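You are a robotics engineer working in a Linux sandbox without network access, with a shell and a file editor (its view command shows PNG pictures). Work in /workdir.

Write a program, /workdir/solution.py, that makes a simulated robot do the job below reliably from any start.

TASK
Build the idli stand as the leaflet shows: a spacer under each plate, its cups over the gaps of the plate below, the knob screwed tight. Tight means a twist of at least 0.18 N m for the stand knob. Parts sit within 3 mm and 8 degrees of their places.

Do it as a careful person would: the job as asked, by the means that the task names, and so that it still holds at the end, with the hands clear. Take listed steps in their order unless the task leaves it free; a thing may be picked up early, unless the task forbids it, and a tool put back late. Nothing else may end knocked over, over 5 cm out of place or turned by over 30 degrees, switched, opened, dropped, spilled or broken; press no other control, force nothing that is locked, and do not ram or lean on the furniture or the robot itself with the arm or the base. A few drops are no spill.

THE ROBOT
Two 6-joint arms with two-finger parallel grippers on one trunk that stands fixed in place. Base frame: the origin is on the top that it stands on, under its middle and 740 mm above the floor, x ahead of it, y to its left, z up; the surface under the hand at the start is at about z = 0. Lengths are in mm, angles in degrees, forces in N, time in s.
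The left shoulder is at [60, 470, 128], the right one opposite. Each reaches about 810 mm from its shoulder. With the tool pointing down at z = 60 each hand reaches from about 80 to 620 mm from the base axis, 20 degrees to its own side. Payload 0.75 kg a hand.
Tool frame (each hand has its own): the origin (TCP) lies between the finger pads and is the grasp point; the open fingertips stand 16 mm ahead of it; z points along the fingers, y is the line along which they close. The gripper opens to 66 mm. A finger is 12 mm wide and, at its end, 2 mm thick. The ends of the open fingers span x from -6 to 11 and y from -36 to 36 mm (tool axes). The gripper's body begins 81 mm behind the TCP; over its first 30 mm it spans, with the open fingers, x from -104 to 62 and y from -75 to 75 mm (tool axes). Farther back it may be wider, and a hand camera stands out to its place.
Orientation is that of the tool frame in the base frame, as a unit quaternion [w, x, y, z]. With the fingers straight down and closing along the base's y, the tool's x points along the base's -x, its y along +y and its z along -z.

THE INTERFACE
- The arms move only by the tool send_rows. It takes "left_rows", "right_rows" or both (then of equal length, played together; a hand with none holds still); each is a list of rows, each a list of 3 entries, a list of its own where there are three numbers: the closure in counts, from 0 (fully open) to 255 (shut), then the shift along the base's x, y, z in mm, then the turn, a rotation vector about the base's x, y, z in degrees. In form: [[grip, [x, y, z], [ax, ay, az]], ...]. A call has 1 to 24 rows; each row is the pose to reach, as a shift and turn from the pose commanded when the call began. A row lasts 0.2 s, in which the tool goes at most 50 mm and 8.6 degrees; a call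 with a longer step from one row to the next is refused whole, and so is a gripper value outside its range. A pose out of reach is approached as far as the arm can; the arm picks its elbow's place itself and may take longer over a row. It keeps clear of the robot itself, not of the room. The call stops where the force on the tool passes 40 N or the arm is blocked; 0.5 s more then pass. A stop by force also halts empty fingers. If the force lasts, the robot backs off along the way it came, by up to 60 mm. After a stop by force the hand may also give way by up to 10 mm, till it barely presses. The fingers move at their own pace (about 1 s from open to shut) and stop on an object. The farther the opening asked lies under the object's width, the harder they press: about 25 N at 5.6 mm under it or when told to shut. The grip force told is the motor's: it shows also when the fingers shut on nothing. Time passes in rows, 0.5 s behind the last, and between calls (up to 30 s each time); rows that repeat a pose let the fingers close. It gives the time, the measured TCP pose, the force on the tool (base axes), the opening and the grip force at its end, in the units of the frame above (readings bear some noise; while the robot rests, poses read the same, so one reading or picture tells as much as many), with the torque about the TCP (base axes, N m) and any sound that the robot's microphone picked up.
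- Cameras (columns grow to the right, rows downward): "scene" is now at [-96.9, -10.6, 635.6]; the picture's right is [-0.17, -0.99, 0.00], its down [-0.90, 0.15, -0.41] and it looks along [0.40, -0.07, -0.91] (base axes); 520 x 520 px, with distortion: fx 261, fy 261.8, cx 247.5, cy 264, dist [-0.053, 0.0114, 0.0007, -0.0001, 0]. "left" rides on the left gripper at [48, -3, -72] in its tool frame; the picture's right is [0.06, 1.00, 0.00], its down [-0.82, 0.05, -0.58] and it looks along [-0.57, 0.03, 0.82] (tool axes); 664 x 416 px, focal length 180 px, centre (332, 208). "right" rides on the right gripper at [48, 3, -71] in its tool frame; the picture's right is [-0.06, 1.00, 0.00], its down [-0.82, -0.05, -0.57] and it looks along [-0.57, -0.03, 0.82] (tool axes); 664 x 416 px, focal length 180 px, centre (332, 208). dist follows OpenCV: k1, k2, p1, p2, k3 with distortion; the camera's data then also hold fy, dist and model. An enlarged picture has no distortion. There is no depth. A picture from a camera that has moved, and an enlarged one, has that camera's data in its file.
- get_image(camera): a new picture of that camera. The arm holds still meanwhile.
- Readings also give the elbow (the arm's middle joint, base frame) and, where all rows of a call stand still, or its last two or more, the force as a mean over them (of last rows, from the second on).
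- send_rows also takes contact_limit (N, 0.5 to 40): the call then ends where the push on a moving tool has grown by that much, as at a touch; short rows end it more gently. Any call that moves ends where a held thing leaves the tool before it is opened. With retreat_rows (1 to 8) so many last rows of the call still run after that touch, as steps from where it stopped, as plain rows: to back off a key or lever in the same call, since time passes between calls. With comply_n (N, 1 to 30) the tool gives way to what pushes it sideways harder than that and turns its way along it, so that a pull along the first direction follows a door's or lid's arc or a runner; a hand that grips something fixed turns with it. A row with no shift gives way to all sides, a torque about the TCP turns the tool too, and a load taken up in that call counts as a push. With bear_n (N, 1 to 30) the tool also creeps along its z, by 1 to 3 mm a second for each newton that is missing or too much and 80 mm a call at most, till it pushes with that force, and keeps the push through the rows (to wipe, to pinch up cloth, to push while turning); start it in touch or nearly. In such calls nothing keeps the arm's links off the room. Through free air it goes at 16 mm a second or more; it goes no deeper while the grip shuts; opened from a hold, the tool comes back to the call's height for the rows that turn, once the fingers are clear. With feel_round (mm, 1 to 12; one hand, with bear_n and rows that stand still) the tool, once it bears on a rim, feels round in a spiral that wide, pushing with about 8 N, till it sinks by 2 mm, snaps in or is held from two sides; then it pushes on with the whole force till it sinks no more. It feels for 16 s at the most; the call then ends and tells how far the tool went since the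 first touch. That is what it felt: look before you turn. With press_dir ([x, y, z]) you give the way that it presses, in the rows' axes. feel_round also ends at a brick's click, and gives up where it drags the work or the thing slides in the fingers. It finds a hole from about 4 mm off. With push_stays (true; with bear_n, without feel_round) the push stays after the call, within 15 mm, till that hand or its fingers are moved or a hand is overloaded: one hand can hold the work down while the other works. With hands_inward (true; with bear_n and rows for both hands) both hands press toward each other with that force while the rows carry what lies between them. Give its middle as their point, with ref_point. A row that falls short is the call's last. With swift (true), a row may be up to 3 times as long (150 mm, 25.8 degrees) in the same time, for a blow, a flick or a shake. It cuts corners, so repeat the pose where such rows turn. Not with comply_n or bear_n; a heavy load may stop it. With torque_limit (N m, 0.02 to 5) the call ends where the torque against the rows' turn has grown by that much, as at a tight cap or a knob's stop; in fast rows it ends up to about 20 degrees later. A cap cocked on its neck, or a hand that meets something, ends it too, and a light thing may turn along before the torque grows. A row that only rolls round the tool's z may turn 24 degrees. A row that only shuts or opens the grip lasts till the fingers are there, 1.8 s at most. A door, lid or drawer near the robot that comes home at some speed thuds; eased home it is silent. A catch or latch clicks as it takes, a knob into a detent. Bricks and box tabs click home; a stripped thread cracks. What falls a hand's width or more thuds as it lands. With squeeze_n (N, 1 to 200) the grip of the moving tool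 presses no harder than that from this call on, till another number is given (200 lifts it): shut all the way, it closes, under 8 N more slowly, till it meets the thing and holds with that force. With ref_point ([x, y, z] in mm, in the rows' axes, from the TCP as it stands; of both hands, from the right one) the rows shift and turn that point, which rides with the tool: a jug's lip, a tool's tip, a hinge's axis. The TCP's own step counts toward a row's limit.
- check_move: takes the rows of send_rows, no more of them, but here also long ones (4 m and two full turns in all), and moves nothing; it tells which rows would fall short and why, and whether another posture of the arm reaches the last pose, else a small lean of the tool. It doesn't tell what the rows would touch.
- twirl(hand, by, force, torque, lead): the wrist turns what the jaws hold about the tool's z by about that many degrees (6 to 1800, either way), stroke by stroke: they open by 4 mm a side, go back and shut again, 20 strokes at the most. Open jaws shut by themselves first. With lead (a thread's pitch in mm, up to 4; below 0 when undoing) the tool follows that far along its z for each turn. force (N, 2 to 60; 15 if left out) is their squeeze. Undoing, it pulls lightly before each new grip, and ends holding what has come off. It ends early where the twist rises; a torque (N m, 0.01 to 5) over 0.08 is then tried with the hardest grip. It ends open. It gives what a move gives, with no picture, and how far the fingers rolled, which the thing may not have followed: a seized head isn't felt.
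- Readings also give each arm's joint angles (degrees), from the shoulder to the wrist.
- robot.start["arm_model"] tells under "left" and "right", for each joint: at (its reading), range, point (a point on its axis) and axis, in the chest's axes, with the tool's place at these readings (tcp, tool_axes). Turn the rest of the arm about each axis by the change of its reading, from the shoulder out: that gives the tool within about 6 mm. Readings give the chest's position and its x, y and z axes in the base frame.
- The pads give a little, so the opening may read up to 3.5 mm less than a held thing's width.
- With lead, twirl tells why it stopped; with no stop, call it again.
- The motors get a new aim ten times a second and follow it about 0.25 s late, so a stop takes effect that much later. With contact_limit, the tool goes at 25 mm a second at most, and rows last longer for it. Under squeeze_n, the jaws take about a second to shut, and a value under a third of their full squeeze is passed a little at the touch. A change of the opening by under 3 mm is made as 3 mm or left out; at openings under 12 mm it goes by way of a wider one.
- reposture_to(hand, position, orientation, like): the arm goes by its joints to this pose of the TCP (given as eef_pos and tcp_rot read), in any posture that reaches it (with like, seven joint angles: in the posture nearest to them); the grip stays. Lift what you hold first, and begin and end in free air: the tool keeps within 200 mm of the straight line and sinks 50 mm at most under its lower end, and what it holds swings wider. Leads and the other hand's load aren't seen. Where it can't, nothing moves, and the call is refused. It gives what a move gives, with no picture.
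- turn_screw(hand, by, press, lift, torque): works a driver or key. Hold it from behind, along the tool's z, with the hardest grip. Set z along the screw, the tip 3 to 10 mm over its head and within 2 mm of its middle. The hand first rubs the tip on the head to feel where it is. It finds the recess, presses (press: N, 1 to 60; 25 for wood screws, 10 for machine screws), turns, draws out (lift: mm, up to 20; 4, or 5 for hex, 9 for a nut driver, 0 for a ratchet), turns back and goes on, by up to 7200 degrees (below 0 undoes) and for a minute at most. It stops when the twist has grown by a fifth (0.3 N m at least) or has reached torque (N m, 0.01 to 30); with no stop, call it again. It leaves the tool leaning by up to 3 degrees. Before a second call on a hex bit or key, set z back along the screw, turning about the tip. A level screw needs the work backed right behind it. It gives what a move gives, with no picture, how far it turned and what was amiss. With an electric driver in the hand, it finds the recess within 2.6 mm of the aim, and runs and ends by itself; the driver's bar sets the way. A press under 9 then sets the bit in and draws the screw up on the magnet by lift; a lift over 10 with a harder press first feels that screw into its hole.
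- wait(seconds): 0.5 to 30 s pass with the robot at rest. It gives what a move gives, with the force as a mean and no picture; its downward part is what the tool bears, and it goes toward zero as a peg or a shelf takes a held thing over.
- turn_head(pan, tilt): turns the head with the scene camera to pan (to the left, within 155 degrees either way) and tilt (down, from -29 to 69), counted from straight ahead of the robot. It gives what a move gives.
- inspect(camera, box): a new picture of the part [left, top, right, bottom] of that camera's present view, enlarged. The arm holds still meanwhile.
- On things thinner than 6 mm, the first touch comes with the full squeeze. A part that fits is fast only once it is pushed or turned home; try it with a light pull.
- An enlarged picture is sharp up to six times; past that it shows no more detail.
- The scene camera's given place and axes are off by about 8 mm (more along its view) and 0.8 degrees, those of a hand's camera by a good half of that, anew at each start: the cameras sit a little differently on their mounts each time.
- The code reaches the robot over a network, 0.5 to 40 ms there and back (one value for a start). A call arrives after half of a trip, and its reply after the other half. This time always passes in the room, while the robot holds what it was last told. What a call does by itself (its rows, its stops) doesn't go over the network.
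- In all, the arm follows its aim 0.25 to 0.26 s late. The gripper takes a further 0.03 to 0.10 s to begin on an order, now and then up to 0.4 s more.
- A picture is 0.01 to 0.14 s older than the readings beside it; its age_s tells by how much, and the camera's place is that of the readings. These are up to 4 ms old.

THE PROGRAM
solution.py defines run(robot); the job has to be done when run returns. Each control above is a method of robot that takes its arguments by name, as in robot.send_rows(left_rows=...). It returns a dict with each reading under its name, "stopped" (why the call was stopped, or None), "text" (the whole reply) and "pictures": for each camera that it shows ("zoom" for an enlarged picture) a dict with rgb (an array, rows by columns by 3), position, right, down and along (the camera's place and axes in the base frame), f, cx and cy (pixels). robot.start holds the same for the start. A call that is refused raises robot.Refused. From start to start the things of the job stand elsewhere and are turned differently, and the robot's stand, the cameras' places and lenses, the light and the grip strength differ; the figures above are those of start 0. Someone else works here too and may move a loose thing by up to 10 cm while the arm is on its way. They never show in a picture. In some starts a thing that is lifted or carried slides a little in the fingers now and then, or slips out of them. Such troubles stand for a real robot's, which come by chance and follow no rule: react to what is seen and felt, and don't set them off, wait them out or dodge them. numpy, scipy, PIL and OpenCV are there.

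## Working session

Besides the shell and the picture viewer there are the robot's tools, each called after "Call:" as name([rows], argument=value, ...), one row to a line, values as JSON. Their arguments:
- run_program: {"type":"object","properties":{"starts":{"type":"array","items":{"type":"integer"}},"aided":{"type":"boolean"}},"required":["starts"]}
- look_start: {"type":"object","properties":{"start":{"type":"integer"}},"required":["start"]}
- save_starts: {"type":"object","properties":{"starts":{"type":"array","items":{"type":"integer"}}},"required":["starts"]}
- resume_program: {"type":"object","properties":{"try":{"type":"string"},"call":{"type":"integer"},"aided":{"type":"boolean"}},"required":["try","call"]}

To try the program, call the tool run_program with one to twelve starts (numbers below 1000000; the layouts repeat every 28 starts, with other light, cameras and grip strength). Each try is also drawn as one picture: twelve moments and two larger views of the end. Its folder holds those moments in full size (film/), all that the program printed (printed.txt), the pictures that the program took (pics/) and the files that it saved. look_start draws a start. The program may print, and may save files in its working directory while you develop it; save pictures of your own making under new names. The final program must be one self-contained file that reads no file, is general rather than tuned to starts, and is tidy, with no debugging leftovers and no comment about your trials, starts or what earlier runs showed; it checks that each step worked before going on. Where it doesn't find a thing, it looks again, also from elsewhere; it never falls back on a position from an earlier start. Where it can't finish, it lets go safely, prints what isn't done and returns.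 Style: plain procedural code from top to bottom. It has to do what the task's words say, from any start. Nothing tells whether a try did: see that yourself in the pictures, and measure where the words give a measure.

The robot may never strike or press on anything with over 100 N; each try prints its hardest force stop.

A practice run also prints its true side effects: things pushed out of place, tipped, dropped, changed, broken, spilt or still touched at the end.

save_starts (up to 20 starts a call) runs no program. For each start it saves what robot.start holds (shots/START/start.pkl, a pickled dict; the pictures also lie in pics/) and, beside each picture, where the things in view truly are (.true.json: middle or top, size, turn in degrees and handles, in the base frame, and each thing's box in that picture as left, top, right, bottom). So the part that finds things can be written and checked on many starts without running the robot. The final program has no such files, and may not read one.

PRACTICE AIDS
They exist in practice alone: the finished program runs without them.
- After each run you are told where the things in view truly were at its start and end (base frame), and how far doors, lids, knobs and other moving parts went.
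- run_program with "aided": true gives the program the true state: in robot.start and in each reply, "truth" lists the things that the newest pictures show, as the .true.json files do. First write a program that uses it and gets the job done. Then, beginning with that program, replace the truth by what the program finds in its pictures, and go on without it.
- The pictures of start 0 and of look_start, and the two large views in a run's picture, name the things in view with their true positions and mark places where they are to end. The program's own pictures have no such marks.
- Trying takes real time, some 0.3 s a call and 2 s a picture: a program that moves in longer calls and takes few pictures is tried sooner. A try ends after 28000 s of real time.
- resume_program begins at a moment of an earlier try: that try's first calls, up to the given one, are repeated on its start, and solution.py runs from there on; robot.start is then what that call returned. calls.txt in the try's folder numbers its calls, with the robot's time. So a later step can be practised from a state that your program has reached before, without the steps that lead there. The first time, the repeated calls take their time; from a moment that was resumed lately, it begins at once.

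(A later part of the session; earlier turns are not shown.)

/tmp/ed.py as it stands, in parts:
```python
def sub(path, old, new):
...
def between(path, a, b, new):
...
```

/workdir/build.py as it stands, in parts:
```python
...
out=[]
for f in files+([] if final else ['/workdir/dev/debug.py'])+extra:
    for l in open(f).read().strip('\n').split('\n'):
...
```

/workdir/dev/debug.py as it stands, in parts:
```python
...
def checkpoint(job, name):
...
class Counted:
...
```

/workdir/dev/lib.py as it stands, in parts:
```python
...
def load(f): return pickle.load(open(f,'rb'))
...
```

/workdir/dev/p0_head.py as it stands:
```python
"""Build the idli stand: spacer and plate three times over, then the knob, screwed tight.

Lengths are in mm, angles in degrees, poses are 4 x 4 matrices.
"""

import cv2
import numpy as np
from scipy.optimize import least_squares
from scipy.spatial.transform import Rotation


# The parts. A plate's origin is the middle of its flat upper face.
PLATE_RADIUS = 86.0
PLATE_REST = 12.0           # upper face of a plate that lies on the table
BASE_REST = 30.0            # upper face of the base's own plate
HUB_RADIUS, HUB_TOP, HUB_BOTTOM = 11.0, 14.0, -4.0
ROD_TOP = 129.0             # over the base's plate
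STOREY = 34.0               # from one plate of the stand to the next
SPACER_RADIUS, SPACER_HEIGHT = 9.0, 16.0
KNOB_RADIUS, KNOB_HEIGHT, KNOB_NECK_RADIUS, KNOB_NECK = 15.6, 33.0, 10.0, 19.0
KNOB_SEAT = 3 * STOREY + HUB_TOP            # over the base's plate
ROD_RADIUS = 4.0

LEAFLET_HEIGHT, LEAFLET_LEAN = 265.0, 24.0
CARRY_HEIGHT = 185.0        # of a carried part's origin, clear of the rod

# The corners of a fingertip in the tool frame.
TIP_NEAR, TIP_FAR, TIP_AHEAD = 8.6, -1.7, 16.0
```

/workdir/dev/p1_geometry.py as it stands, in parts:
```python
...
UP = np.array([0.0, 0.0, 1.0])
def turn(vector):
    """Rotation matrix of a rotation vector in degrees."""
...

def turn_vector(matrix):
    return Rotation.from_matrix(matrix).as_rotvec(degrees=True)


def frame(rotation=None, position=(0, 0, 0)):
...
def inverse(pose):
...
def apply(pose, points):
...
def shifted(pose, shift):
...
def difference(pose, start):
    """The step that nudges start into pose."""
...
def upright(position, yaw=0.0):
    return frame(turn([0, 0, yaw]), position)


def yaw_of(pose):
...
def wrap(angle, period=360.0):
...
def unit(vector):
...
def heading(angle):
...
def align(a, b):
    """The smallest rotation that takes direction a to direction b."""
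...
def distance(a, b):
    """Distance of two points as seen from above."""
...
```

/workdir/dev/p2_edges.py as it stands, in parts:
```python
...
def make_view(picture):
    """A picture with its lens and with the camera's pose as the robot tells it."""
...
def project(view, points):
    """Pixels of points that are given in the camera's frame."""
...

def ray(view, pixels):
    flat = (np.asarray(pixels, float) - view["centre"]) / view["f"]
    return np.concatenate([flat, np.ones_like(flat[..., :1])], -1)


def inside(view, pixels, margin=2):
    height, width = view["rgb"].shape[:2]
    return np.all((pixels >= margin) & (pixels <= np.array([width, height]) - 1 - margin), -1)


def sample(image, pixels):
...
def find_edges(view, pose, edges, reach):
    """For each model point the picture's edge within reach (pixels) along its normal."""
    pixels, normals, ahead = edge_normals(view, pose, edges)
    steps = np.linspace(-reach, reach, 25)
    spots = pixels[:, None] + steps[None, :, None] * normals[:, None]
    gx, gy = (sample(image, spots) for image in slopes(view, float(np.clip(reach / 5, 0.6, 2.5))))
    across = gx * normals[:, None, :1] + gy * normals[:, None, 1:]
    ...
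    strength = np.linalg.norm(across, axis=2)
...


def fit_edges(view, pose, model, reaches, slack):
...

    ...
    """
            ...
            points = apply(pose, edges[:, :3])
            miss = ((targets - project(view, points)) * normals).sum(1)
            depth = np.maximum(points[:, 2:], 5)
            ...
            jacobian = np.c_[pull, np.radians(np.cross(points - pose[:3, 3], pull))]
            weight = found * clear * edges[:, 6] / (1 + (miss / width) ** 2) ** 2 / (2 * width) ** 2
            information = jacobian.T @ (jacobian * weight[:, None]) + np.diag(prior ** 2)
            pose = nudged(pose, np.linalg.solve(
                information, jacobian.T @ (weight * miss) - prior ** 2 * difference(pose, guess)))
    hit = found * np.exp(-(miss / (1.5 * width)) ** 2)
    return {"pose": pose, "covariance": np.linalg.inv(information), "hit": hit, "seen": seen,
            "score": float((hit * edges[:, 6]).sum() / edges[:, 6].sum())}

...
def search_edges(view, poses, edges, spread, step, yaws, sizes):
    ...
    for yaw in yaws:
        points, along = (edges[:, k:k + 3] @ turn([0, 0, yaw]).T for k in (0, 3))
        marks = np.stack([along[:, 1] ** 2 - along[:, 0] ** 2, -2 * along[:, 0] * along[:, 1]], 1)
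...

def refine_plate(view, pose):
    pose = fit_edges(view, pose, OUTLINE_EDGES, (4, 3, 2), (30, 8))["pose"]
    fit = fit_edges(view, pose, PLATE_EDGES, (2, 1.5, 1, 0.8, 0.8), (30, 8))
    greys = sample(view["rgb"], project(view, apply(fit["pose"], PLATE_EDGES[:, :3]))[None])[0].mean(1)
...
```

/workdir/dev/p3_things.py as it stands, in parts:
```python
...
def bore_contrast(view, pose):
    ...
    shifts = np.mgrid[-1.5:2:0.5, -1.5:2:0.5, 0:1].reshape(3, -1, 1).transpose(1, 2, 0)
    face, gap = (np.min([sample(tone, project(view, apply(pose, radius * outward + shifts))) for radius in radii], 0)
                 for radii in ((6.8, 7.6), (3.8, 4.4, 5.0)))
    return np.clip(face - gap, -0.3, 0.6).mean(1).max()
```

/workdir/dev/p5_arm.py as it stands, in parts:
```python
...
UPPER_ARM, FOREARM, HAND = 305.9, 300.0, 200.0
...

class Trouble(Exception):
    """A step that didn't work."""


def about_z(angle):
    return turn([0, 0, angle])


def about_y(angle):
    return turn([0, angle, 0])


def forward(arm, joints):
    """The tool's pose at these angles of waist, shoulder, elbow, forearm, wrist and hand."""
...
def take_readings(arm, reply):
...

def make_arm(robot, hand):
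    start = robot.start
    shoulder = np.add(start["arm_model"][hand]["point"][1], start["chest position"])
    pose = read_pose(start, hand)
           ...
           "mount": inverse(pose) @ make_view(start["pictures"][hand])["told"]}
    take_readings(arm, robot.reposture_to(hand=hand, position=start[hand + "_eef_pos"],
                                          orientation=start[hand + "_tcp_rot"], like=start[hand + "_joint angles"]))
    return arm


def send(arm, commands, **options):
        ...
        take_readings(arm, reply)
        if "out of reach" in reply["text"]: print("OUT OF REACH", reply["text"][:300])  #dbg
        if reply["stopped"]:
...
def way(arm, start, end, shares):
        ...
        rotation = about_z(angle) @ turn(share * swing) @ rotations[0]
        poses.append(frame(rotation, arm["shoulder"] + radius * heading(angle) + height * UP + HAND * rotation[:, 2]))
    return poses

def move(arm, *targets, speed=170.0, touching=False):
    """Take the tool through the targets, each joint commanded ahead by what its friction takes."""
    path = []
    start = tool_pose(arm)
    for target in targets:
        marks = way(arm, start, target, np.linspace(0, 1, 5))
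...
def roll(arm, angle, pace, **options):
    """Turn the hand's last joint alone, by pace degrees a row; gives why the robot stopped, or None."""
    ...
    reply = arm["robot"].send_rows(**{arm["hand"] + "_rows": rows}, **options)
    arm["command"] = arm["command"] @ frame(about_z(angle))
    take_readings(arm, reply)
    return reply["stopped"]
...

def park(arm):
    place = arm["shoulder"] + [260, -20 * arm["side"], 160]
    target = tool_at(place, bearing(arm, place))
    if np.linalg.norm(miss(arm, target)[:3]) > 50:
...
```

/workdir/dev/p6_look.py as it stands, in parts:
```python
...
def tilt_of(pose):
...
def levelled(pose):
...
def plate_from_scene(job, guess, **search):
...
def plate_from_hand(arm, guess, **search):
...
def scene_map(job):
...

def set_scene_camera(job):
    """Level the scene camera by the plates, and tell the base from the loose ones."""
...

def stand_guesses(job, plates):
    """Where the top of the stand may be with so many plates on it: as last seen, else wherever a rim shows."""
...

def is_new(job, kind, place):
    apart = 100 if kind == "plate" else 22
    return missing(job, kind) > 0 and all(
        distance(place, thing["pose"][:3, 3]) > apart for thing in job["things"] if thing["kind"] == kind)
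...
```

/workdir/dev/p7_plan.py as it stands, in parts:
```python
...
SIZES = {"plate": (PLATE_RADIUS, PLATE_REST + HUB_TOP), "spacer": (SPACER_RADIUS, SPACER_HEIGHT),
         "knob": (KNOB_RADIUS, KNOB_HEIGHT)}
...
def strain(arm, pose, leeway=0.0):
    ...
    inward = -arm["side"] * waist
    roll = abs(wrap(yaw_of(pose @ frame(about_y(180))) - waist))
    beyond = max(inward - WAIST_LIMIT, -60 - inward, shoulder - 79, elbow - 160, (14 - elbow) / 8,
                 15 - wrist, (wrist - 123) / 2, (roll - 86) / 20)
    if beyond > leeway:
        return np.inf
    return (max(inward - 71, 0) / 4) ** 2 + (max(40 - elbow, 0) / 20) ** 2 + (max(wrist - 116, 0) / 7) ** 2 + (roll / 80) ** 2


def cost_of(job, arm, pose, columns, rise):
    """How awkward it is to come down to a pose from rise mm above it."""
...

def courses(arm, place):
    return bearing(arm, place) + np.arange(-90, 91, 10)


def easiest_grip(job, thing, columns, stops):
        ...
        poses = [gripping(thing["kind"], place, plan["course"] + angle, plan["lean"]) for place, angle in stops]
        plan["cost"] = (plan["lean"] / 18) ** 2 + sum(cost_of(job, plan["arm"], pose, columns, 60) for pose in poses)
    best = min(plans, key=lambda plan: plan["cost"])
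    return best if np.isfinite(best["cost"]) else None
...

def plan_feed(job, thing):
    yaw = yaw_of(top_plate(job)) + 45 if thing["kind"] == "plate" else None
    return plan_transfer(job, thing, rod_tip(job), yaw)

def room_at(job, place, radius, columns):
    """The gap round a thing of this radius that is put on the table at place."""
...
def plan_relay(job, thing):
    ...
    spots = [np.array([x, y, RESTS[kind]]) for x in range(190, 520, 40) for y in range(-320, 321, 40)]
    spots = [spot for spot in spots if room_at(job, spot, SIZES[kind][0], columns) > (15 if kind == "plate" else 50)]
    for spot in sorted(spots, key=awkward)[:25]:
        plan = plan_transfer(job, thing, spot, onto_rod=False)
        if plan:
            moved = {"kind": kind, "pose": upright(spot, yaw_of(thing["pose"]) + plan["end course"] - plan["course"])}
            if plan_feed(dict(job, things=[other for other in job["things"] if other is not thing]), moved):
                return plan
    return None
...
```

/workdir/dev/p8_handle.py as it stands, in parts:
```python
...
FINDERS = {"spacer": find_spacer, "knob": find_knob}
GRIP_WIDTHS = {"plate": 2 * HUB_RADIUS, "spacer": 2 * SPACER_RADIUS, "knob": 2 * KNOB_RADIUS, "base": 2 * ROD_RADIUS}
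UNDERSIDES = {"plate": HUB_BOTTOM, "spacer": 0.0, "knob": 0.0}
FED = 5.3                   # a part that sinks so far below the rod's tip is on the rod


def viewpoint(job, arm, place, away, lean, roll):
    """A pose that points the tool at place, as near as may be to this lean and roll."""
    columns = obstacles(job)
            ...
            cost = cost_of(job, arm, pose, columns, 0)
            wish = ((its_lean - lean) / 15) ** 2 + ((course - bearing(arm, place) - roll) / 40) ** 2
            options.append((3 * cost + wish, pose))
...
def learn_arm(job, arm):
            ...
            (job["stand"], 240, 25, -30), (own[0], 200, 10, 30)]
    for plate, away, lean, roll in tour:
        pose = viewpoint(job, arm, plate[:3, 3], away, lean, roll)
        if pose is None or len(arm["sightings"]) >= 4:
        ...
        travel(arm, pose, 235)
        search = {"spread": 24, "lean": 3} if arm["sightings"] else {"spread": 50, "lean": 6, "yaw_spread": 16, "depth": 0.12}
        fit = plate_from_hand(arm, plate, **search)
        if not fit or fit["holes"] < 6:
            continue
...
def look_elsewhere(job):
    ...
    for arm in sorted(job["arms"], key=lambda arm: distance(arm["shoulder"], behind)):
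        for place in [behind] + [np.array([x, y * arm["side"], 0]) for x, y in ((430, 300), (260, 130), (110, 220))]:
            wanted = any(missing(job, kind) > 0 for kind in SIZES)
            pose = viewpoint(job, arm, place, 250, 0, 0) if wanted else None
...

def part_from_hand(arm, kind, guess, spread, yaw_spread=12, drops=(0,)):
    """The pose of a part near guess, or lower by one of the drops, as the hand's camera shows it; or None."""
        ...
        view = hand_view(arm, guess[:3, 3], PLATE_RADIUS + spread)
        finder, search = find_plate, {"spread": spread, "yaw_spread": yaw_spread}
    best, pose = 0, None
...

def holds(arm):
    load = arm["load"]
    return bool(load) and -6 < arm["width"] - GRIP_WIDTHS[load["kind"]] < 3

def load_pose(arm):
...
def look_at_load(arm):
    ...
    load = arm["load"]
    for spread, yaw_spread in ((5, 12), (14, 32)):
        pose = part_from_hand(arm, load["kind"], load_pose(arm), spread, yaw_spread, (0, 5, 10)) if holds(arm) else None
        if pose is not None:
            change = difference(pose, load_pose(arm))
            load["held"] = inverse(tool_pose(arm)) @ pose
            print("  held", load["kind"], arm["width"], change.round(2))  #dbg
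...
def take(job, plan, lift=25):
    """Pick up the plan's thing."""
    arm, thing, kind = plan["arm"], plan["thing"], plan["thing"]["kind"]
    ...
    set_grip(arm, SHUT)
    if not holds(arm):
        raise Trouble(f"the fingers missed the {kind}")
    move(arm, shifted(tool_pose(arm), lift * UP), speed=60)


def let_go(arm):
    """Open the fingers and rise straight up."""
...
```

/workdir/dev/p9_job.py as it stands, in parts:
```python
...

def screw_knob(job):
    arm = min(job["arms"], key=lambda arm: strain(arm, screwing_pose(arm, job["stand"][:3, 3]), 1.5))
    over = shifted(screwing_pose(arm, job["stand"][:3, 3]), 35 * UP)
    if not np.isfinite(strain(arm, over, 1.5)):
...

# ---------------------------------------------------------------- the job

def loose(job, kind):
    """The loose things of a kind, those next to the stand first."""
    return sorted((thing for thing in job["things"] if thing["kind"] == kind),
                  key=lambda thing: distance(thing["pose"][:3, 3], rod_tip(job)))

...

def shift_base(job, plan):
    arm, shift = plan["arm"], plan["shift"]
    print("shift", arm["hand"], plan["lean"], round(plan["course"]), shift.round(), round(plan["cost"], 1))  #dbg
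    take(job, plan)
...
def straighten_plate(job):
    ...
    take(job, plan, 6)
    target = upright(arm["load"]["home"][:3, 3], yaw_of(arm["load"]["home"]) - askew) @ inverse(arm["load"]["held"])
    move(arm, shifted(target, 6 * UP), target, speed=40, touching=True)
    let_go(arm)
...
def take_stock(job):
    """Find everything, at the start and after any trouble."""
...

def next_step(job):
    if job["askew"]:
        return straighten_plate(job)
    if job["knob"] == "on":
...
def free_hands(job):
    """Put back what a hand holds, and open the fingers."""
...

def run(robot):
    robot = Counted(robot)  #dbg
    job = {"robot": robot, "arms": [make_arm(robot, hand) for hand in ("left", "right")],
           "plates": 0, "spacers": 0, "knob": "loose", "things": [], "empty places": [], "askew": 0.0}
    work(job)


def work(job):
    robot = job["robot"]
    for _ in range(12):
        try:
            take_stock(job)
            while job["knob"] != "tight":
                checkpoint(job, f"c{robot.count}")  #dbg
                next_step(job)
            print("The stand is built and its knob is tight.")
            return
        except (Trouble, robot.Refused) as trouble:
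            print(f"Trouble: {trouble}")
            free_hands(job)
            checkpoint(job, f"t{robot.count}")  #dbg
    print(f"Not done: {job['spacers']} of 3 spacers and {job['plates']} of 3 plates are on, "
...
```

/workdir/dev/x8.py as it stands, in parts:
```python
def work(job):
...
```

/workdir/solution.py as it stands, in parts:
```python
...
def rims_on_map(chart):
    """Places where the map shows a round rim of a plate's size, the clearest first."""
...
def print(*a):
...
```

```bash
cd /workdir && rm -rf /tmp/dev_bak3 && cp -r dev /tmp/dev_bak3 && cat /tmp/ed.py && python3 build.py final && awk 'length>115 {print FILENAME": "FNR": "length}' solution.py; python3 -m pyflakes solution.py 2>&1 | head; python3 - <<'E'
import re,ast
src=open('/workdir/solution.py').read()
t=ast.parse(src)
names=[]
for n in t.body:
    if isinstance(n,(ast.FunctionDef,ast.ClassDef)): names.append(n.name)
    elif isinstance(n,ast.Assign):
        for x in ast.walk(n.targets[0]):
            if isinstance(x,ast.Name): names.append(x.id)
for nm in names:
    c=len(re.findall(r'\b'+nm+r'\b',src))
    if c<2: print('unused',nm)
for k in sorted(set(re.findall(r'"([a-z ]+)"[\]:]',src))):
    c=src.count('"'+k+'"')
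    if c<2: print('key once',k)
E
```

```text
def sub(path, old, new):
    path='/workdir/dev/'+path
    s=open(path).read(); assert s.count(old)==1,(path,old[:60],s.count(old)); open(path,'w').write(s.replace(old,new))
def between(path, a, b, new):
    path='/workdir/dev/'+path
    s=open(path).read(); i=s.index(a); j=s.index(b,i) if b else len(s); open(path,'w').write(s[:i]+new+s[j:])
1603 lines
solution.py: 435: 117
solution.py: 617: 116
solution.py: 646: 118
solution.py: 872: 122
solution.py: 1042: 126
solution.py: 1077: 117
solution.py: 1128: 117
solution.py: 1132: 118
solution.py: 1173: 117
solution.py: 1205: 126
solution.py: 1222: 117
solution.py: 1264: 120
solution.py: 1510: 116
python3.13: No module named pyflakes
unused ray
unused run
key once along
key once chest position
key once covariance
key once depth
key once down
key once point
key once position
key once zoom
```

```bash
cd /workdir && cat > /tmp/e1.py <<'E'
exec(open('/tmp/ed.py').read())
between('p0_head.py','"""Build','import cv2','''"""Build the idli stand: spacer and plate three times over, then the knob, screwed tight.

The parts are found by fitting their edges in the pictures. The plates, seen both by the scene
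camera and by a hand's camera, tell that arm's errors. Each part is measured again before it is
gripped and while it is held, is fed onto the rod, and is then checked on the stand. After any
trouble the hands are freed and the table is surveyed anew.

Lengths are in mm, angles in degrees, poses are 4 x 4 matrices.
"""

''')
between('p0_head.py','# The parts.',None,'''# The parts. A plate's origin is the middle of its flat upper face.
PLATE_RADIUS = 86.0
PLATE_REST = 12.0           # upper face of a plate that lies on the table
BASE_REST = 30.0            # upper face of the base's own plate
HUB_RADIUS, HUB_TOP, HUB_BOTTOM = 11.0, 14.0, -4.0
ROD_RADIUS = 4.0
ROD_TOP = 129.0             # over the base's plate
STOREY = 34.0               # from one plate of the stand to the next
SPACER_RADIUS, SPACER_HEIGHT = 9.0, 16.0
KNOB_RADIUS, KNOB_HEIGHT, KNOB_NECK_RADIUS, KNOB_NECK = 15.6, 33.0, 10.0, 19.0
KNOB_SEAT = 3 * STOREY + HUB_TOP    # over the base's plate

LEAFLET_HEIGHT, LEAFLET_LEAN = 265.0, 24.0
CARRY_HEIGHT = 185.0        # of a carried part's origin, clear of the rod

# The corners of a fingertip in the tool frame.
TIP_NEAR, TIP_FAR, TIP_AHEAD = 8.6, -1.7, 16.0


class Trouble(Exception):
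    """A step that didn't work."""
''')
sub('p5_arm.py','''class Trouble(Exception):
    """A step that didn't work."""


''','')
sub('p5_arm.py','''def about_z(angle):
    return turn([0, 0, angle])


def about_y(angle):
    return turn([0, angle, 0])


''','')
sub('p1_geometry.py','def turn_vector(','''def about_z(angle):
    return turn([0, 0, angle])


def about_y(angle):
    return turn([0, angle, 0])


def turn_vector(''')
sub('p1_geometry.py','frame(turn([0, 0, yaw]), position)','frame(about_z(yaw), position)')
between('p2_edges.py','def ray(','def inside(','')
sub('p2_edges.py','@ turn([0, 0, yaw]).T','@ about_z(yaw).T')
sub('p2_edges.py','''            miss = ((targets''','''            error = ((targets''')
sub('p2_edges.py','(1 + (miss / width) ** 2)','(1 + (error / width) ** 2)')
sub('p2_edges.py','(weight * miss)','(weight * error)')
sub('p2_edges.py','''    hit = found * np.exp(-(miss / (1.5 * width)) ** 2)
    return {"pose": pose, "covariance": np.linalg.inv(information), "hit": hit, "seen": seen,
            "score": float((hit * edges[:, 6]).sum() / edges[:, 6].sum())}''','''    hit = found * np.exp(-(error / (1.5 * width)) ** 2)
    return {"pose": pose, "hit": hit, "seen": seen, "score": float(hit @ edges[:, 6] / edges[:, 6].sum())}''')
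sub('p2_edges.py','''    """For each model point the picture's edge within reach (pixels) along its normal."""''','''    """For each model point the picture's edge within reach (pixels) along its normal.

    Gives the edges' pixels and normals, which were found, how clear they are and which lie in view.
    """''')
sub('p3_things.py','''def refine_plate(view, pose):
''','''def refine_plate(view, pose):
    """Fit a plate, and count its holes and the share of its cups' rims that show beside the fingers."""
''')
sub('p3_things.py','''    face, gap = (np.min([sample(tone, project(view, apply(pose, radius * outward + shifts))) for radius in radii], 0)
                 for radii in ((6.8, 7.6), (3.8, 4.4, 5.0)))
''','''    rings = [sample(tone, project(view, apply(pose, radius * outward + shifts)))
             for radius in (3.8, 4.4, 5.0, 6.8, 7.6)]
    gap, face = np.min(rings[:3], 0), np.min(rings[3:], 0)
''')
sub('p5_arm.py','''    take_readings(arm, robot.reposture_to(hand=hand, position=start[hand + "_eef_pos"],
                                          orientation=start[hand + "_tcp_rot"], like=start[hand + "_joint angles"]))
    return arm
''','''    try:
        reply = robot.reposture_to(hand=hand, position=start[hand + "_eef_pos"],
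                                   orientation=start[hand + "_tcp_rot"], like=start[hand + "_joint angles"])
    except robot.Refused:
        reply = start
    take_readings(arm, reply)
    return arm
''')
sub('p5_arm.py','''def make_arm(robot, hand):
''','''def make_arm(robot, hand):
    """All that is known of an arm. It is sent to the pose that it reads, so that its command is known."""
''')
sub('p5_arm.py','''        poses.append(frame(rotation, arm["shoulder"] + radius * heading(angle) + height * UP + HAND * rotation[:, 2]))
''','''        wrist = arm["shoulder"] + radius * heading(angle) + height * UP
        poses.append(frame(rotation, wrist + HAND * rotation[:, 2]))
''')
sub('p5_arm.py','''    """Take the tool through the targets, each joint commanded ahead by what its friction takes."""''','''    """Take the tool through the targets, each joint commanded ahead by what its friction takes.

    A move through free air also learns how far the joints sag; one that is touching doesn't.
    """''')
sub('p5_arm.py','''        if "out of reach" in reply["text"]''','''        if "ound" in reply["text"]: print("SOUND", [l for l in reply["text"].split("\\n") if "ound" in l])  #dbg
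        if "out of reach" in reply["text"]''')
sub('p5_arm.py','''    arm["command"] = arm["command"] @ frame(about_z(angle))
''','''    if "ound" in reply["text"]: print("SOUND", [l for l in reply["text"].split("\\n") if "ound" in l])  #dbg
    arm["command"] = arm["command"] @ frame(about_z(angle))
''')
sub('p5_arm.py','''def park(arm):
''','''def park(arm):
    """Take the hand to the side, out of the scene camera's sight of the table."""
''')
between('p6_look.py','def set_scene_camera(','def stand_guesses(','''def four_plates(job):
    """The poses of the base's plate and the loose ones, or None where not all of them show."""
    places = []
    for place in rims_on_map(scene_map(job)):
        fit = plate_from_scene(job, upright(place), spread=24, yaw_spread=44)
        if fit and fit["holes"] >= 7 and all(distance(fit["place"][:3, 3], p[:3, 3]) > 100 for p in places):
            places.append(fit["place"])
        if len(places) == 4:
            return places
    return None


def set_scene_camera(job):
    """Level the scene camera by the plates, and tell the base from the loose ones by its height."""
    for pan, tilt in ((0, 63), (0, 55), (8, 68), (-8, 60)):
        job["robot"].turn_head(pan=pan, tilt=tilt)
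        job["lens"] = job["robot"].get_image(camera="scene")["pictures"]["scene"]
        job["eye"] = make_view(job["lens"])["told"]
        places = four_plates(job)
        if places:
            break
    else:
        raise Trouble("the base and the three plates weren't found")
    eye, normal = job["eye"][:3, 3], unit(sum(place[:3, 2] for place in places))
    level = frame(align(normal, UP), eye) @ frame(position=-eye)
    places = sorted((level @ place for place in places), key=lambda place: place[2, 3])
    lift = (PLATE_REST - np.mean([place[2, 3] for place in places[:3]])) * UP
    job["eye"] = shifted(level @ job["eye"], lift)
    job["stand"] = levelled(shifted(places[3], lift))
    print("level", [(shifted(p, lift)[:3, 3].round(1).tolist(), round(tilt_of(p), 2)) for p in places])  #dbg


''')
sub('p6_look.py','''def is_new(job, kind, place):
''','''def is_new(job, kind, place):
    """Whether a thing of this kind is still wanted and none is known at this place."""
''')
sub('p7_plan.py','''    roll = abs(wrap(''','''    swivel = abs(wrap(''')
sub('p7_plan.py','(roll - 86) / 20','(swivel - 86) / 20')
sub('p7_plan.py','''    return (max(inward - 71, 0) / 4) ** 2 + (max(40 - elbow, 0) / 20) ** 2 + (max(wrist - 116, 0) / 7) ** 2 + (roll / 80) ** 2
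''','''    return np.sum(np.maximum([(inward - 71) / 4, (40 - elbow) / 20, (wrist - 116) / 7, swivel / 80], 0) ** 2)
''')
sub('p7_plan.py','''        plan["cost"] = (plan["lean"] / 18) ** 2 + sum(cost_of(job, plan["arm"], pose, columns, 60) for pose in poses)
''','''        costs = [cost_of(job, plan["arm"], pose, columns, 60) for pose in poses]
        plan["cost"] = (plan["lean"] / 18) ** 2 + sum(costs)
''')
sub('p7_plan.py','''    spots = [spot for spot in spots if room_at(job, spot, SIZES[kind][0], columns) > (15 if kind == "plate" else 50)]
''','''    margin = 15 if kind == "plate" else 50
    spots = [spot for spot in spots if room_at(job, spot, SIZES[kind][0], columns) > margin]
''')
sub('p7_plan.py','''            moved = {"kind": kind, "pose": upright(spot, yaw_of(thing["pose"]) + plan["end course"] - plan["course"])}
            if plan_feed(dict(job, things=[other for other in job["things"] if other is not thing]), moved):
''','''            yaw = yaw_of(thing["pose"]) + plan["end course"] - plan["course"]
            others = [other for other in job["things"] if other is not thing]
            if plan_feed(dict(job, things=others), {"kind": kind, "pose": upright(spot, yaw)}):
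''')
sub('p7_plan.py','''def plan_feed(job, thing):
''','''def plan_feed(job, thing):
    """The easiest way to take a thing to the rod; a plate's cups are to come over the gaps below."""
''')
sub('p7_plan.py','''def courses(arm, place):
''','''def courses(arm, place):
    """The ways in which the hand may face at a place."""
''')
sub('p8_handle.py','''GRIP_WIDTHS = {"plate": 2 * HUB_RADIUS, "spacer": 2 * SPACER_RADIUS, "knob": 2 * KNOB_RADIUS, "base": 2 * ROD_RADIUS}
''','''GRIP_WIDTHS = {"plate": 2 * HUB_RADIUS, "spacer": 2 * SPACER_RADIUS, "knob": 2 * KNOB_RADIUS,
               "base": 2 * ROD_RADIUS}
''')
sub('p8_handle.py','away, lean, roll):\n    """A pose that points the tool at place, as near as may be to this lean and roll."""','away, lean, swivel):\n    """A pose that points the tool at place, as near as may be to this lean and swivel."""')
sub('p8_handle.py','place) - roll) / 40','place) - swivel) / 40')
sub('p8_handle.py','''    for plate, away, lean, roll in tour:
        pose = viewpoint(job, arm, plate[:3, 3], away, lean, roll)''','''    for plate, away, lean, swivel in tour:
        pose = viewpoint(job, arm, plate[:3, 3], away, lean, swivel)''')
sub('p8_handle.py','''        search = {"spread": 24, "lean": 3} if arm["sightings"] else {"spread": 50, "lean": 6, "yaw_spread": 16, "depth": 0.12}
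        fit = plate_from_hand(arm, plate, **search)
''','''        if arm["sightings"]:
            fit = plate_from_hand(arm, plate, spread=24, lean=3)
        else:
            fit = plate_from_hand(arm, plate, spread=50, lean=6, yaw_spread=16, depth=0.12)
''')
sub('p8_handle.py','''        for place in [behind] + [np.array([x, y * arm["side"], 0]) for x, y in ((430, 300), (260, 130), (110, 220))]:
''','''        own_side = [np.array([x, y * arm["side"], 0]) for x, y in ((430, 300), (260, 130), (110, 220))]
        for place in [behind] + own_side:
''')
sub('p8_handle.py','def part_from_hand(arm, kind, guess, spread, yaw_spread=12, drops=(0,)):','def part_from_hand(arm, kind, guess, spread, drops=(0,), **plate_search):')
sub('p8_handle.py','{"spread": spread, "yaw_spread": yaw_spread}','dict(plate_search, spread=spread)')
sub('p8_handle.py','''    for spread, yaw_spread in ((5, 12), (14, 32)):
        pose = part_from_hand(arm, load["kind"], load_pose(arm), spread, yaw_spread, (0, 5, 10)) if holds(arm) else None
        if pose is not None:
''','''    if not holds(arm):
        raise Trouble(f"the {load['kind']} has left the fingers")
    for spread, yaw_spread, lean in ((5, 12, 0), (14, 32, 6), (14, 32, 12)):
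        pose = part_from_hand(arm, load["kind"], load_pose(arm), spread, (0, 5, 10), yaw_spread=yaw_spread, lean=lean)
        if pose is not None:
''')
sub('p8_handle.py','''            change = difference(pose, load_pose(arm))
''','''            change = difference(pose, load_pose(arm))
''')
sub('p8_handle.py','''        pose = part_from_hand(arm, load["kind"], load_pose(arm), spread, (0, 5, 10), yaw_spread=yaw_spread, lean=lean)
''','''        pose = part_from_hand(arm, load["kind"], load_pose(arm), spread, drops=(0, 5, 10),
                              yaw_spread=yaw_spread, lean=lean)
''')
sub('p8_handle.py','''    """Pick up the plan's thing."""''','''    """Pick up the plan's thing, after two looks at it on the way down."""''')
sub('p8_handle.py','''def holds(arm):
''','''def holds(arm):
    """Whether the fingers' opening fits the part that they are to hold."""
''')
sub('p9_job.py','''def screw_knob(job):
''','''def screw_knob(job):
    """Run the knob down in strokes and tighten it, bearing down so that the stand doesn't turn along."""
''')
sub('p9_job.py','''def shift_base(job, plan):
''','''def shift_base(job, plan):
    """Lift the base by its rod and set it down where the hands have room to work."""
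''')
sub('p9_job.py','''    target = upright(arm["load"]["home"][:3, 3], yaw_of(arm["load"]["home"]) - askew) @ inverse(arm["load"]["held"])
''','''    target = arm["load"]["home"] @ frame(about_z(-askew)) @ inverse(arm["load"]["held"])
''')
sub('p9_job.py','''def next_step(job):
''','''def next_step(job):
    """Do the leaflet's next step, or what it takes to make that step possible."""
''')
between('p9_job.py','def run(robot):',None,'''def run(robot):
    robot = Counted(robot)  #dbg
    job = {"robot": robot, "arms": [make_arm(robot, hand) for hand in ("left", "right")],
           "plates": 0, "spacers": 0, "knob": "loose", "things": [], "empty places": [], "askew": 0.0}
    job = HOOK(job)  #dbg
    for _ in range(ROUNDS):
        try:
            take_stock(job)
            while job["knob"] != "tight":
                checkpoint(job, f"c{robot.count}")  #dbg
                next_step(job)
            print("The stand is built and its knob is tight.")
            return
        except (Trouble, robot.Refused, ValueError) as trouble:
            print(f"Trouble: {trouble}")
            if isinstance(trouble, ValueError): import traceback; print("Trouble", traceback.format_exc())  #dbg
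            free_hands(job)
            checkpoint(job, f"t{robot.count}")  #dbg
    print(f"Not done: {job['spacers']} of 3 spacers and {job['plates']} of 3 plates are on, "
          f"and the knob is {'not tight' if job['knob'] == 'on' else 'not on'}.")
''')
sub('p9_job.py','''# ---------------------------------------------------------------- the job

''','''# ---------------------------------------------------------------- the job

ROUNDS = 12                 # fresh starts after trouble, at the most


''')
open('/workdir/dev/debug.py','a').write('def HOOK(job): return job\n')
E
python3 /tmp/e1.py && python3 build.py final && awk 'length>115 {print FILENAME": "FNR": "length}' solution.py; cat dev/x8.py
```

```text
def work(job):
    take_stock(job)
    things = loose(job, "spacer") + loose(job, "knob")
    kh = (10, 60, 160)[int(abs(job["stand"][1, 3])) % 3]
    for thing, h in zip(things, (10, 60, 160, kh)):
        plan = plan_feed(job, thing)
        if not plan: continue
        try:
            take(job, plan)
        except Trouble as t:
            print("Trouble", t); continue
        arm = plan["arm"]
        move(arm, shifted(tool_pose(arm), h * UP))
        set_grip(arm, OPEN); arm["load"] = None
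        print("shift dropped", thing["kind"], h + 25, thing["pose"][:2, 3].round())
        park(arm)
    checkpoint(job, f"c{job['robot'].count}")
    keep(find_knob, scene_view(job, [350, 100, 0], 250), np.eye(4), {}, None)
    survey(job)Traceback (most recent call last):
  File "/tmp/e1.py", line 72, in <module>
    sub('p3_things.py','''def refine_plate(view, pose):
    ~~~^^^^^^^^^^^^^^^^^^^^^^^^^^^^^^^^^^^^^^^^^^^^^^^^
    ''','''def refine_plate(view, pose):
    ^^^^^^^^^^^^^^^^^^^^^^^^^^^^^^^^^^^^
        """Fit a plate, and count its holes and the share of its cups' rims that show beside the fingers."""
        ^^^^^^^^^^^^^^^^^^^^^^^^^^^^^^^^^^^^^^^^^^^^^^^^^^^^^^^^^^^^^^^^^^^^^^^^^^^^^^^^^^^^^^^^^^^^^^^^^^^^
    ''')
    ^^^^
  File "<string>", line 3, in sub
AssertionError: ('/workdir/dev/p3_things.py', 'def refine_plate(view, pose):\n', 0)
```

```bash
cd /workdir && grep -n "^def \|^# ---" dev/p2_edges.py dev/p3_things.py | cut -c1-90 | sed -n 10,24p; rm -rf dev && cp -r /tmp/dev_bak3 dev && sed -i "s/sub('p3_things.py','''def refine_plate/sub('p2_edges.py','''def refine_plate/" /tmp/e1.py && python3 /tmp/e1.py 2>&1 | tail -3 && python3 build.py final && awk 'length>115 {print FILENAME": "FNR": "length}' solution.py
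```

```text
dev/p2_edges.py:88:def fit_edges(view, pose, model, reaches, slack):
dev/p2_edges.py:116:def rectify(view, pose, half, step):
dev/p2_edges.py:127:def edge_field(image, valid, blur):
dev/p2_edges.py:137:def search_edges(view, poses, edges, spread, step, yaws, sizes):
dev/p2_edges.py:162:# ---------------------------------------------------------------- pla
dev/p2_edges.py:173:def refine_plate(view, pose):
dev/p2_edges.py:184:def find_plate(view, guess, spread=12, yaw_spread=12, lean=0, depth=0.
dev/p3_things.py:1:# ---------------------------------------------------------------- fing
dev/p3_things.py:3:def line(start, end, count, weight=1.0):
dev/p3_things.py:10:def finger_edges():
dev/p3_things.py:20:def cylinder_outline(pose, radius, low, high, weight=1.0, ends=(True, 
dev/p3_things.py:39:def knob_edges(pose):
dev/p3_things.py:54:def outline_contrast(view, pose, edges, shifts):
dev/p3_things.py:65:def search_dark(view, pose, edges, across, along):
dev/p3_things.py:72:def find_fingers(view, guess):
1641 lines
```

```bash
cd /workdir && python3 build.py
```

```text
1714 lines
```

Call:
run_program(starts=[140,141,142,143,144,145,146,147,148,149,150,151])

```text
start 140: the program ran to its end; ended at 450 s after 320 calls; force stops 0; side effects: none; picture: runs/027_start140/film.png
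truly, at the start (base frame, mm): idli stand base middle [202.0, -70.0, 79.0], turned -103.0 degrees; spacer middle [364.0, 172.0, 8.0], turned -82.0 degrees; idli plate middle [115.0, 168.0, 13.0], turned 97.0 degrees; spacer middle [300.0, 254.0, 8.0], turned 66.0 degrees; idli plate middle [232.0, -314.0, 13.0], turned -140.0 degrees; spacer middle [254.0, 93.0, 8.0], turned -25.0 degrees; idli plate middle [511.0, -255.0, 13.0], turned -75.0 degrees; stand knob middle [356.0, 13.0, 17.0], turned -24.0 degrees; leaflet middle [564.0, 126.0, 133.0], turned -90.0 degrees
truly, at the end (base frame, mm): idli stand base middle [201.0, -70.0, 79.0], turned -103.0 degrees; spacer middle [201.0, -70.0, 86.0], turned -121.0 degrees; idli plate middle [201.0, -70.0, 99.0], turned 77.0 degrees; spacer middle [202.0, -71.0, 120.0], turned 27.0 degrees; idli plate middle [202.0, -71.0, 65.0], turned -148.0 degrees; idli plate middle [201.0, -71.0, 133.0], turned -58.0 degrees; stand knob middle [201.0, -70.0, 162.0], turned -46.0 degrees
The stand is built and its knob is tight.

start 141: the program ran to its end; ended at 449 s after 325 calls; force stops 0; side effects: none; picture: runs/027_start141/film.png
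truly, at the start (base frame, mm): idli stand base middle [221.0, 47.0, 79.0], turned -79.0 degrees; spacer middle [286.0, 324.0, 8.0], turned 26.0 degrees; idli plate middle [125.0, 282.0, 13.0], turned -87.0 degrees; spacer middle [297.0, 264.0, 8.0], turned -17.0 degrees; idli plate middle [142.0, -241.0, 13.0], turned 121.0 degrees; spacer middle [248.0, -93.0, 8.0], turned 36.0 degrees; idli plate middle [422.0, -300.0, 13.0], turned 27.0 degrees; stand knob middle [392.0, 104.0, 17.0], turned 46.0 degrees; leaflet middle [569.0, 287.0, 133.0], turned -89.0 degrees
truly, at the end (base frame, mm): idli stand base middle [223.0, 54.0, 79.0], turned -78.0 degrees; spacer middle [222.0, 54.0, 120.0], turned -8.0 degrees; idli plate middle [223.0, 54.0, 65.0], turned -123.0 degrees; spacer middle [222.0, 54.0, 86.0], turned -35.0 degrees; idli plate middle [223.0, 55.0, 99.0], turned 101.0 degrees; spacer middle [222.0, 54.0, 52.0], turned 54.0 degrees; idli plate middle [223.0, 54.0, 133.0], turned 56.0 degrees; stand knob middle [223.0, 54.0, 162.0], turned -53.0 degrees; leaflet middle [569.0, 287.0, 133.0], turned -89.0 degrees
The stand is built and its knob is tight.

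start 142: the program ran to its end; ended at 473 s after 338 calls; force stops 0; side effects: none; picture: runs/027_start142/film.png
truly, at the start (base frame, mm): idli stand base middle [311.0, -41.0, 79.0], turned -94.0 degrees; spacer middle [337.0, 91.0, 8.0], turned 118.0 degrees; idli plate middle [289.0, 244.0, 13.0], turned 22.0 degrees; spacer middle [451.0, 44.0, 8.0], turned -27.0 degrees; idli plate middle [168.0, -260.0, 13.0], turned -103.0 degrees; spacer middle [463.0, -130.0, 8.0], turned -44.0 degrees; idli plate middle [443.0, -359.0, 13.0], turned 119.0 degrees; stand knob middle [435.0, 90.0, 17.0], turned 90.0 degrees; leaflet middle [648.0, 114.0, 133.0], turned -93.0 degrees
truly, at the end (base frame, mm): idli stand base middle [310.0, -44.0, 79.0], turned -94.0 degrees; spacer middle [310.0, -44.0, 52.0], turned 139.0 degrees; idli plate middle [310.0, -44.0, 99.0], turned -3.0 degrees; spacer middle [310.0, -44.0, 86.0], turned -3.0 degrees; idli plate middle [310.0, -44.0, 65.0], turned -138.0 degrees; idli plate middle [311.0, -45.0, 133.0], turned 131.0 degrees; stand knob middle [310.0, -44.0, 162.0], turned 82.0 degrees
straighten -5.3 right 0 59 0.0
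The stand is built and its knob is tight.

start 143: the program ran to its end; ended at 457 s after 320 calls; force stops 0; side effects: none; picture: runs/027_start143/film.png
truly, at the start (base frame, mm): idli stand base middle [179.0, -11.0, 79.0], turned -92.0 degrees; spacer middle [342.0, 232.0, 8.0], turned -155.0 degrees; idli plate middle [114.0, 234.0, 13.0], turned 65.0 degrees; spacer middle [369.0, 109.0, 8.0], turned 134.0 degrees; idli plate middle [142.0, -232.0, 13.0], turned 119.0 degrees; spacer middle [210.0, 376.0, 8.0], turned -102.0 degrees; idli plate middle [401.0, -218.0, 13.0], turned -164.0 degrees; stand knob middle [310.0, 27.0, 17.0], turned 164.0 degrees; leaflet middle [506.0, 237.0, 133.0], turned -90.0 degrees
truly, at the end (base frame, mm): idli stand base middle [196.0, -20.0, 79.0], turned -92.0 degrees; spacer middle [196.0, -20.0, 86.0], turned 141.0 degrees; idli plate middle [196.0, -20.0, 99.0], turned 87.0 degrees; spacer middle [196.0, -21.0, 52.0], turned 21.0 degrees; idli plate middle [197.0, -20.0, 65.0], turned 132.0 degrees; spacer middle [196.0, -20.0, 120.0], turned -51.0 degrees; idli plate middle [197.0, -20.0, 133.0], turned -138.0 degrees; stand knob middle [196.0, -20.0, 162.0], turned -171.0 degrees; leaflet middle [506.0, 237.0, 133.0], turned -90.0 degrees
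shift right -8 35 [ 15. -13.   0.] 0.9
The stand is built and its knob is tight.

start 144: the program ran to its end; ended at 515 s after 374 calls; force stops 0; side effects: none; picture: runs/027_start144/film.png
truly, at the start (base frame, mm): idli stand base middle [166.0, -59.0, 79.0], turned -90.0 degrees; spacer middle [252.0, 312.0, 8.0], turned -165.0 degrees; idli plate middle [88.0, 263.0, 13.0], turned -30.0 degrees; spacer middle [330.0, 113.0, 8.0], turned -6.0 degrees; idli plate middle [54.0, -272.0, 13.0], turned -176.0 degrees; spacer middle [360.0, -40.0, 8.0], turned -121.0 degrees; idli plate middle [442.0, -317.0, 13.0], turned 170.0 degrees; stand knob middle [288.0, 53.0, 17.0], turned -167.0 degrees; leaflet middle [514.0, 159.0, 133.0], turned -90.0 degrees
truly, at the end (base frame, mm): idli stand base middle [193.0, -70.0, 79.0], turned -88.0 degrees; idli plate middle [193.0, -69.0, 99.0], turned 2.0 degrees; spacer middle [193.0, -69.0, 86.0], turned 6.0 degrees; idli plate middle [193.0, -70.0, 65.0], turned 137.0 degrees; idli plate middle [193.0, -69.0, 133.0], turned -134.0 degrees; stand knob middle [193.0, -70.0, 162.0], turned 138.0 degrees; leaflet middle [514.0, 159.0, 133.0], turned -90.0 degrees
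shift right -15 36 [ 28. -10.   0.] 1.2
STOPPED stopped in row 5 (left hand): the held thing left the tool; the comman [328. 115.  43.] spacer
Trouble: the left arm was stopped: stopped in row 5 (left hand): the held thing left the tool; the commanded p
The stand is built and its knob is tight.

start 145: the program ran to its end; ended at 454 s after 332 calls; force stops 0; side effects: none; picture: runs/027_start145/film.png
truly, at the start (base frame, mm): idli stand base middle [264.0, 9.0, 79.0], turned -89.0 degrees; spacer middle [429.0, 193.0, 8.0], turned -126.0 degrees; idli plate middle [152.0, 252.0, 13.0], turned 132.0 degrees; spacer middle [467.0, 129.0, 8.0], turned 162.0 degrees; idli plate middle [179.0, -295.0, 13.0], turned 100.0 degrees; spacer middle [409.0, -6.0, 8.0], turned -125.0 degrees; idli plate middle [437.0, -294.0, 13.0], turned 108.0 degrees; stand knob middle [469.0, 5.0, 17.0], turned 141.0 degrees; leaflet middle [615.0, 205.0, 133.0], turned -89.0 degrees
truly, at the end (base frame, mm): idli stand base middle [262.0, 13.0, 79.0], turned -89.0 degrees; idli plate middle [262.0, 13.0, 65.0], turned 136.0 degrees; spacer middle [263.0, 13.0, 86.0], turned 145.0 degrees; idli plate middle [262.0, 13.0, 99.0], turned 90.0 degrees; spacer middle [263.0, 13.0, 52.0], turned -90.0 degrees; idli plate middle [262.0, 13.0, 133.0], turned 135.0 degrees; stand knob middle [262.0, 13.0, 162.0], turned 124.0 degrees; leaflet middle [615.0, 205.0, 133.0], turned -89.0 degrees
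Trouble: the plate isn't where it was seen
The stand is built and its knob is tight.

start 146: the program ran to its end; ended at 440 s after 311 calls; force stops 0; side effects: none; picture: runs/027_start146/film.png
truly, at the start (base frame, mm): idli stand base middle [220.0, -33.0, 79.0], turned -89.0 degrees; spacer middle [296.0, 155.0, 8.0], turned 173.0 degrees; idli plate middle [138.0, 263.0, 13.0], turned 110.0 degrees; spacer middle [339.0, 233.0, 8.0], turned -142.0 degrees; idli plate middle [136.0, -256.0, 13.0], turned -125.0 degrees; spacer middle [448.0, -98.0, 8.0], turned -142.0 degrees; idli plate middle [394.0, -272.0, 13.0], turned 96.0 degrees; stand knob middle [362.0, 128.0, 17.0], turned -12.0 degrees; leaflet middle [564.0, 207.0, 133.0], turned -90.0 degrees
truly, at the end (base frame, mm): idli stand base middle [223.0, -32.0, 79.0], turned -88.0 degrees; spacer middle [223.0, -32.0, 52.0], turned 118.0 degrees; idli plate middle [223.0, -32.0, 133.0], turned 46.0 degrees; spacer middle [222.0, -32.0, 120.0], turned 163.0 degrees; idli plate middle [223.0, -32.0, 65.0], turned -133.0 degrees; spacer middle [223.0, -31.0, 86.0], turned -117.0 degrees; idli plate middle [223.0, -32.0, 99.0], turned 91.0 degrees; stand knob middle [223.0, -32.0, 162.0], turned -74.0 degrees; leaflet middle [564.0, 207.0, 133.0], turned -90.0 degrees
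The stand is built and its knob is tight.

start 147: the program ran to its end; ended at 467 s after 328 calls; force stops 0; side effects: none; picture: runs/027_start147/film.png
truly, at the start (base frame, mm): idli stand base middle [369.0, 60.0, 79.0], turned -78.0 degrees; spacer middle [351.0, 284.0, 8.0], turned 156.0 degrees; idli plate middle [120.0, 189.0, 13.0], turned -133.0 degrees; spacer middle [354.0, 417.0, 8.0], turned 108.0 degrees; idli plate middle [226.0, -192.0, 13.0], turned -93.0 degrees; spacer middle [529.0, 50.0, 8.0], turned -2.0 degrees; idli plate middle [488.0, -164.0, 13.0], turned -15.0 degrees; stand knob middle [451.0, 259.0, 17.0], turned -171.0 degrees; leaflet middle [665.0, 265.0, 133.0], turned -89.0 degrees
truly, at the end (base frame, mm): idli stand base middle [365.0, 68.0, 79.0], turned -79.0 degrees; spacer middle [365.0, 67.0, 86.0], turned 138.0 degrees; idli plate middle [366.0, 68.0, 99.0], turned -80.0 degrees; spacer middle [366.0, 67.0, 120.0], turned 60.0 degrees; idli plate middle [366.0, 68.0, 133.0], turned -125.0 degrees; spacer middle [365.0, 68.0, 52.0], turned -1.0 degrees; idli plate middle [365.0, 67.0, 65.0], turned -34.0 degrees; stand knob middle [365.0, 68.0, 162.0], turned 129.0 degrees; leaflet middle [665.0, 265.0, 133.0], turned -89.0 degrees
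The stand is built and its knob is tight.

start 148: the program ran to its end; ended at 499 s after 355 calls; force stops 0; side effects: none; picture: runs/027_start148/film.png
truly, at the start (base frame, mm): idli stand base middle [185.0, 0.0, 79.0], turned -90.0 degrees; spacer middle [260.0, 269.0, 8.0], turned -107.0 degrees; idli plate middle [71.0, 222.0, 13.0], turned -170.0 degrees; spacer middle [355.0, 190.0, 8.0], turned -132.0 degrees; idli plate middle [127.0, -267.0, 13.0], turned -17.0 degrees; spacer middle [306.0, -43.0, 8.0], turned -176.0 degrees; idli plate middle [380.0, -223.0, 13.0], turned 46.0 degrees; stand knob middle [294.0, 207.0, 17.0], turned -177.0 degrees; leaflet middle [519.0, 194.0, 133.0], turned -90.0 degrees
truly, at the end (base frame, mm): idli stand base middle [188.0, 4.0, 79.0], turned -86.0 degrees; spacer middle [189.0, 4.0, 120.0], turned -170.0 degrees; idli plate middle [188.0, 5.0, 65.0], turned -132.0 degrees; spacer middle [188.0, 4.0, 86.0], turned 159.0 degrees; idli plate middle [189.0, 4.0, 99.0], turned 3.0 degrees; spacer middle [189.0, 4.0, 52.0], turned 157.0 degrees; idli plate middle [188.0, 4.0, 133.0], turned 48.0 degrees; stand knob middle [188.0, 4.0, 162.0], turned 109.0 degrees; leaflet middle [519.0, 194.0, 133.0], turned -90.0 degrees
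STOPPED stopped in row 8 (right hand): the held thing left the tool; the comma [299. -37. 205.] spacer
Trouble: the right arm was stopped: stopped in row 8 (right hand): the held thing left the tool; the commanded
The stand is built and its knob is tight.

start 149: the program ran to its end; ended at 567 s after 544 calls; force stops 0; side effects: none; picture: runs/027_start149/film.png
truly, at the start (base frame, mm): idli stand base middle [191.0, 16.0, 79.0], turned -88.0 degrees; spacer middle [297.0, 284.0, 8.0], turned -133.0 degrees; idli plate middle [137.0, 271.0, 13.0], turned 32.0 degrees; spacer middle [314.0, 218.0, 8.0], turned 175.0 degrees; idli plate middle [110.0, -182.0, 13.0], turned -94.0 degrees; spacer middle [283.0, -165.0, 8.0], turned -41.0 degrees; idli plate middle [459.0, -228.0, 13.0], turned 78.0 degrees; stand knob middle [387.0, 243.0, 17.0], turned -22.0 degrees; leaflet middle [559.0, 200.0, 133.0], turned -90.0 degrees
truly, at the end (base frame, mm): idli stand base middle [192.0, 18.0, 79.0], turned -88.0 degrees; spacer middle [371.0, 198.0, 8.0], turned 172.0 degrees; idli plate middle [192.0, 18.0, 99.0], turned 92.0 degrees; spacer middle [192.0, 18.0, 86.0], turned 101.0 degrees; idli plate middle [192.0, 18.0, 65.0], turned -133.0 degrees; spacer middle [192.0, 18.0, 52.0], turned 9.0 degrees; idli plate middle [459.0, -228.0, 13.0], turned 78.0 degrees; stand knob middle [437.0, 290.0, 17.0], turned -76.0 degrees; leaflet middle [559.0, 200.0, 133.0], turned -90.0 degrees
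Trouble: the fingers missed the plate
STOPPED stopped in row 14 (left hand): the held thing left the tool; the comma [268.  97. 198.] spacer
Trouble: the left arm was stopped: stopped in row 14 (left hand): the held thing left the tool; the commanded 
Trouble: the spacer isn't where it was seen
Trouble: no spacer was found within reach
Trouble: no spacer was found within reach
Trouble: no spacer was found within reach
Trouble: no spacer was found within reach
Trouble: no spacer was found within reach
Trouble: no spacer was found within reach
Trouble: no spacer was found within reach
Trouble: no spacer was found within reach
Trouble: no spacer was found within reach
Not done: 2 of 3 spacers and 2 of 3 plates are on, and the knob is not on.

start 150: the program ran to its end; ended at 448 s after 306 calls; force stops 0; side effects: none; picture: runs/027_start150/film.png
truly, at the start (base frame, mm): idli stand base middle [188.0, -42.0, 79.0], turned -88.0 degrees; spacer middle [283.0, 122.0, 8.0], turned -93.0 degrees; idli plate middle [156.0, 269.0, 13.0], turned 33.0 degrees; spacer middle [409.0, 129.0, 8.0], turned -77.0 degrees; idli plate middle [238.0, -281.0, 13.0], turned -105.0 degrees; spacer middle [359.0, 162.0, 8.0], turned 1.0 degrees; idli plate middle [512.0, -206.0, 13.0], turned 153.0 degrees; stand knob middle [224.0, 100.0, 17.0], turned 57.0 degrees; leaflet middle [550.0, 175.0, 133.0], turned -89.0 degrees
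truly, at the end (base frame, mm): idli stand base middle [189.0, -42.0, 79.0], turned -90.0 degrees; spacer middle [189.0, -41.0, 52.0], turned 143.0 degrees; idli plate middle [190.0, -42.0, 99.0], turned 0.0 degrees; spacer middle [189.0, -42.0, 120.0], turned -160.0 degrees; idli plate middle [190.0, -42.0, 65.0], turned -135.0 degrees; spacer middle [189.0, -41.0, 86.0], turned -70.0 degrees; idli plate middle [189.0, -42.0, 133.0], turned -136.0 degrees; stand knob middle [189.0, -42.0, 162.0], turned -3.0 degrees; leaflet middle [550.0, 175.0, 133.0], turned -89.0 degrees
The stand is built and its knob is tight.

start 151: the program ran to its end; ended at 466 s after 328 calls; force stops 0; side effects: none; picture: runs/027_start151/film.png
truly, at the start (base frame, mm): idli stand base middle [260.0, 55.0, 79.0], turned -104.0 degrees; spacer middle [409.0, 359.0, 8.0], turned 12.0 degrees; idli plate middle [264.0, 361.0, 13.0], turned 159.0 degrees; spacer middle [456.0, 134.0, 8.0], turned -46.0 degrees; idli plate middle [143.0, -193.0, 13.0], turned -158.0 degrees; spacer middle [435.0, 287.0, 8.0], turned -115.0 degrees; idli plate middle [403.0, -184.0, 13.0], turned 105.0 degrees; stand knob middle [416.0, -13.0, 17.0], turned 59.0 degrees; leaflet middle [601.0, 197.0, 133.0], turned -87.0 degrees
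truly, at the end (base frame, mm): idli stand base middle [256.0, 50.0, 79.0], turned -104.0 degrees; spacer middle [256.0, 50.0, 120.0], turned -27.0 degrees; idli plate middle [256.0, 50.0, 133.0], turned 120.0 degrees; spacer middle [257.0, 50.0, 52.0], turned -59.0 degrees; idli plate middle [257.0, 50.0, 65.0], turned -150.0 degrees; spacer middle [257.0, 50.0, 86.0], turned -133.0 degrees; idli plate middle [256.0, 50.0, 99.0], turned 165.0 degrees; stand knob middle [256.0, 50.0, 162.0], turned 2.0 degrees; leaflet middle [601.0, 197.0, 133.0], turned -87.0 degrees
The stand is built and its knob is tight.
```

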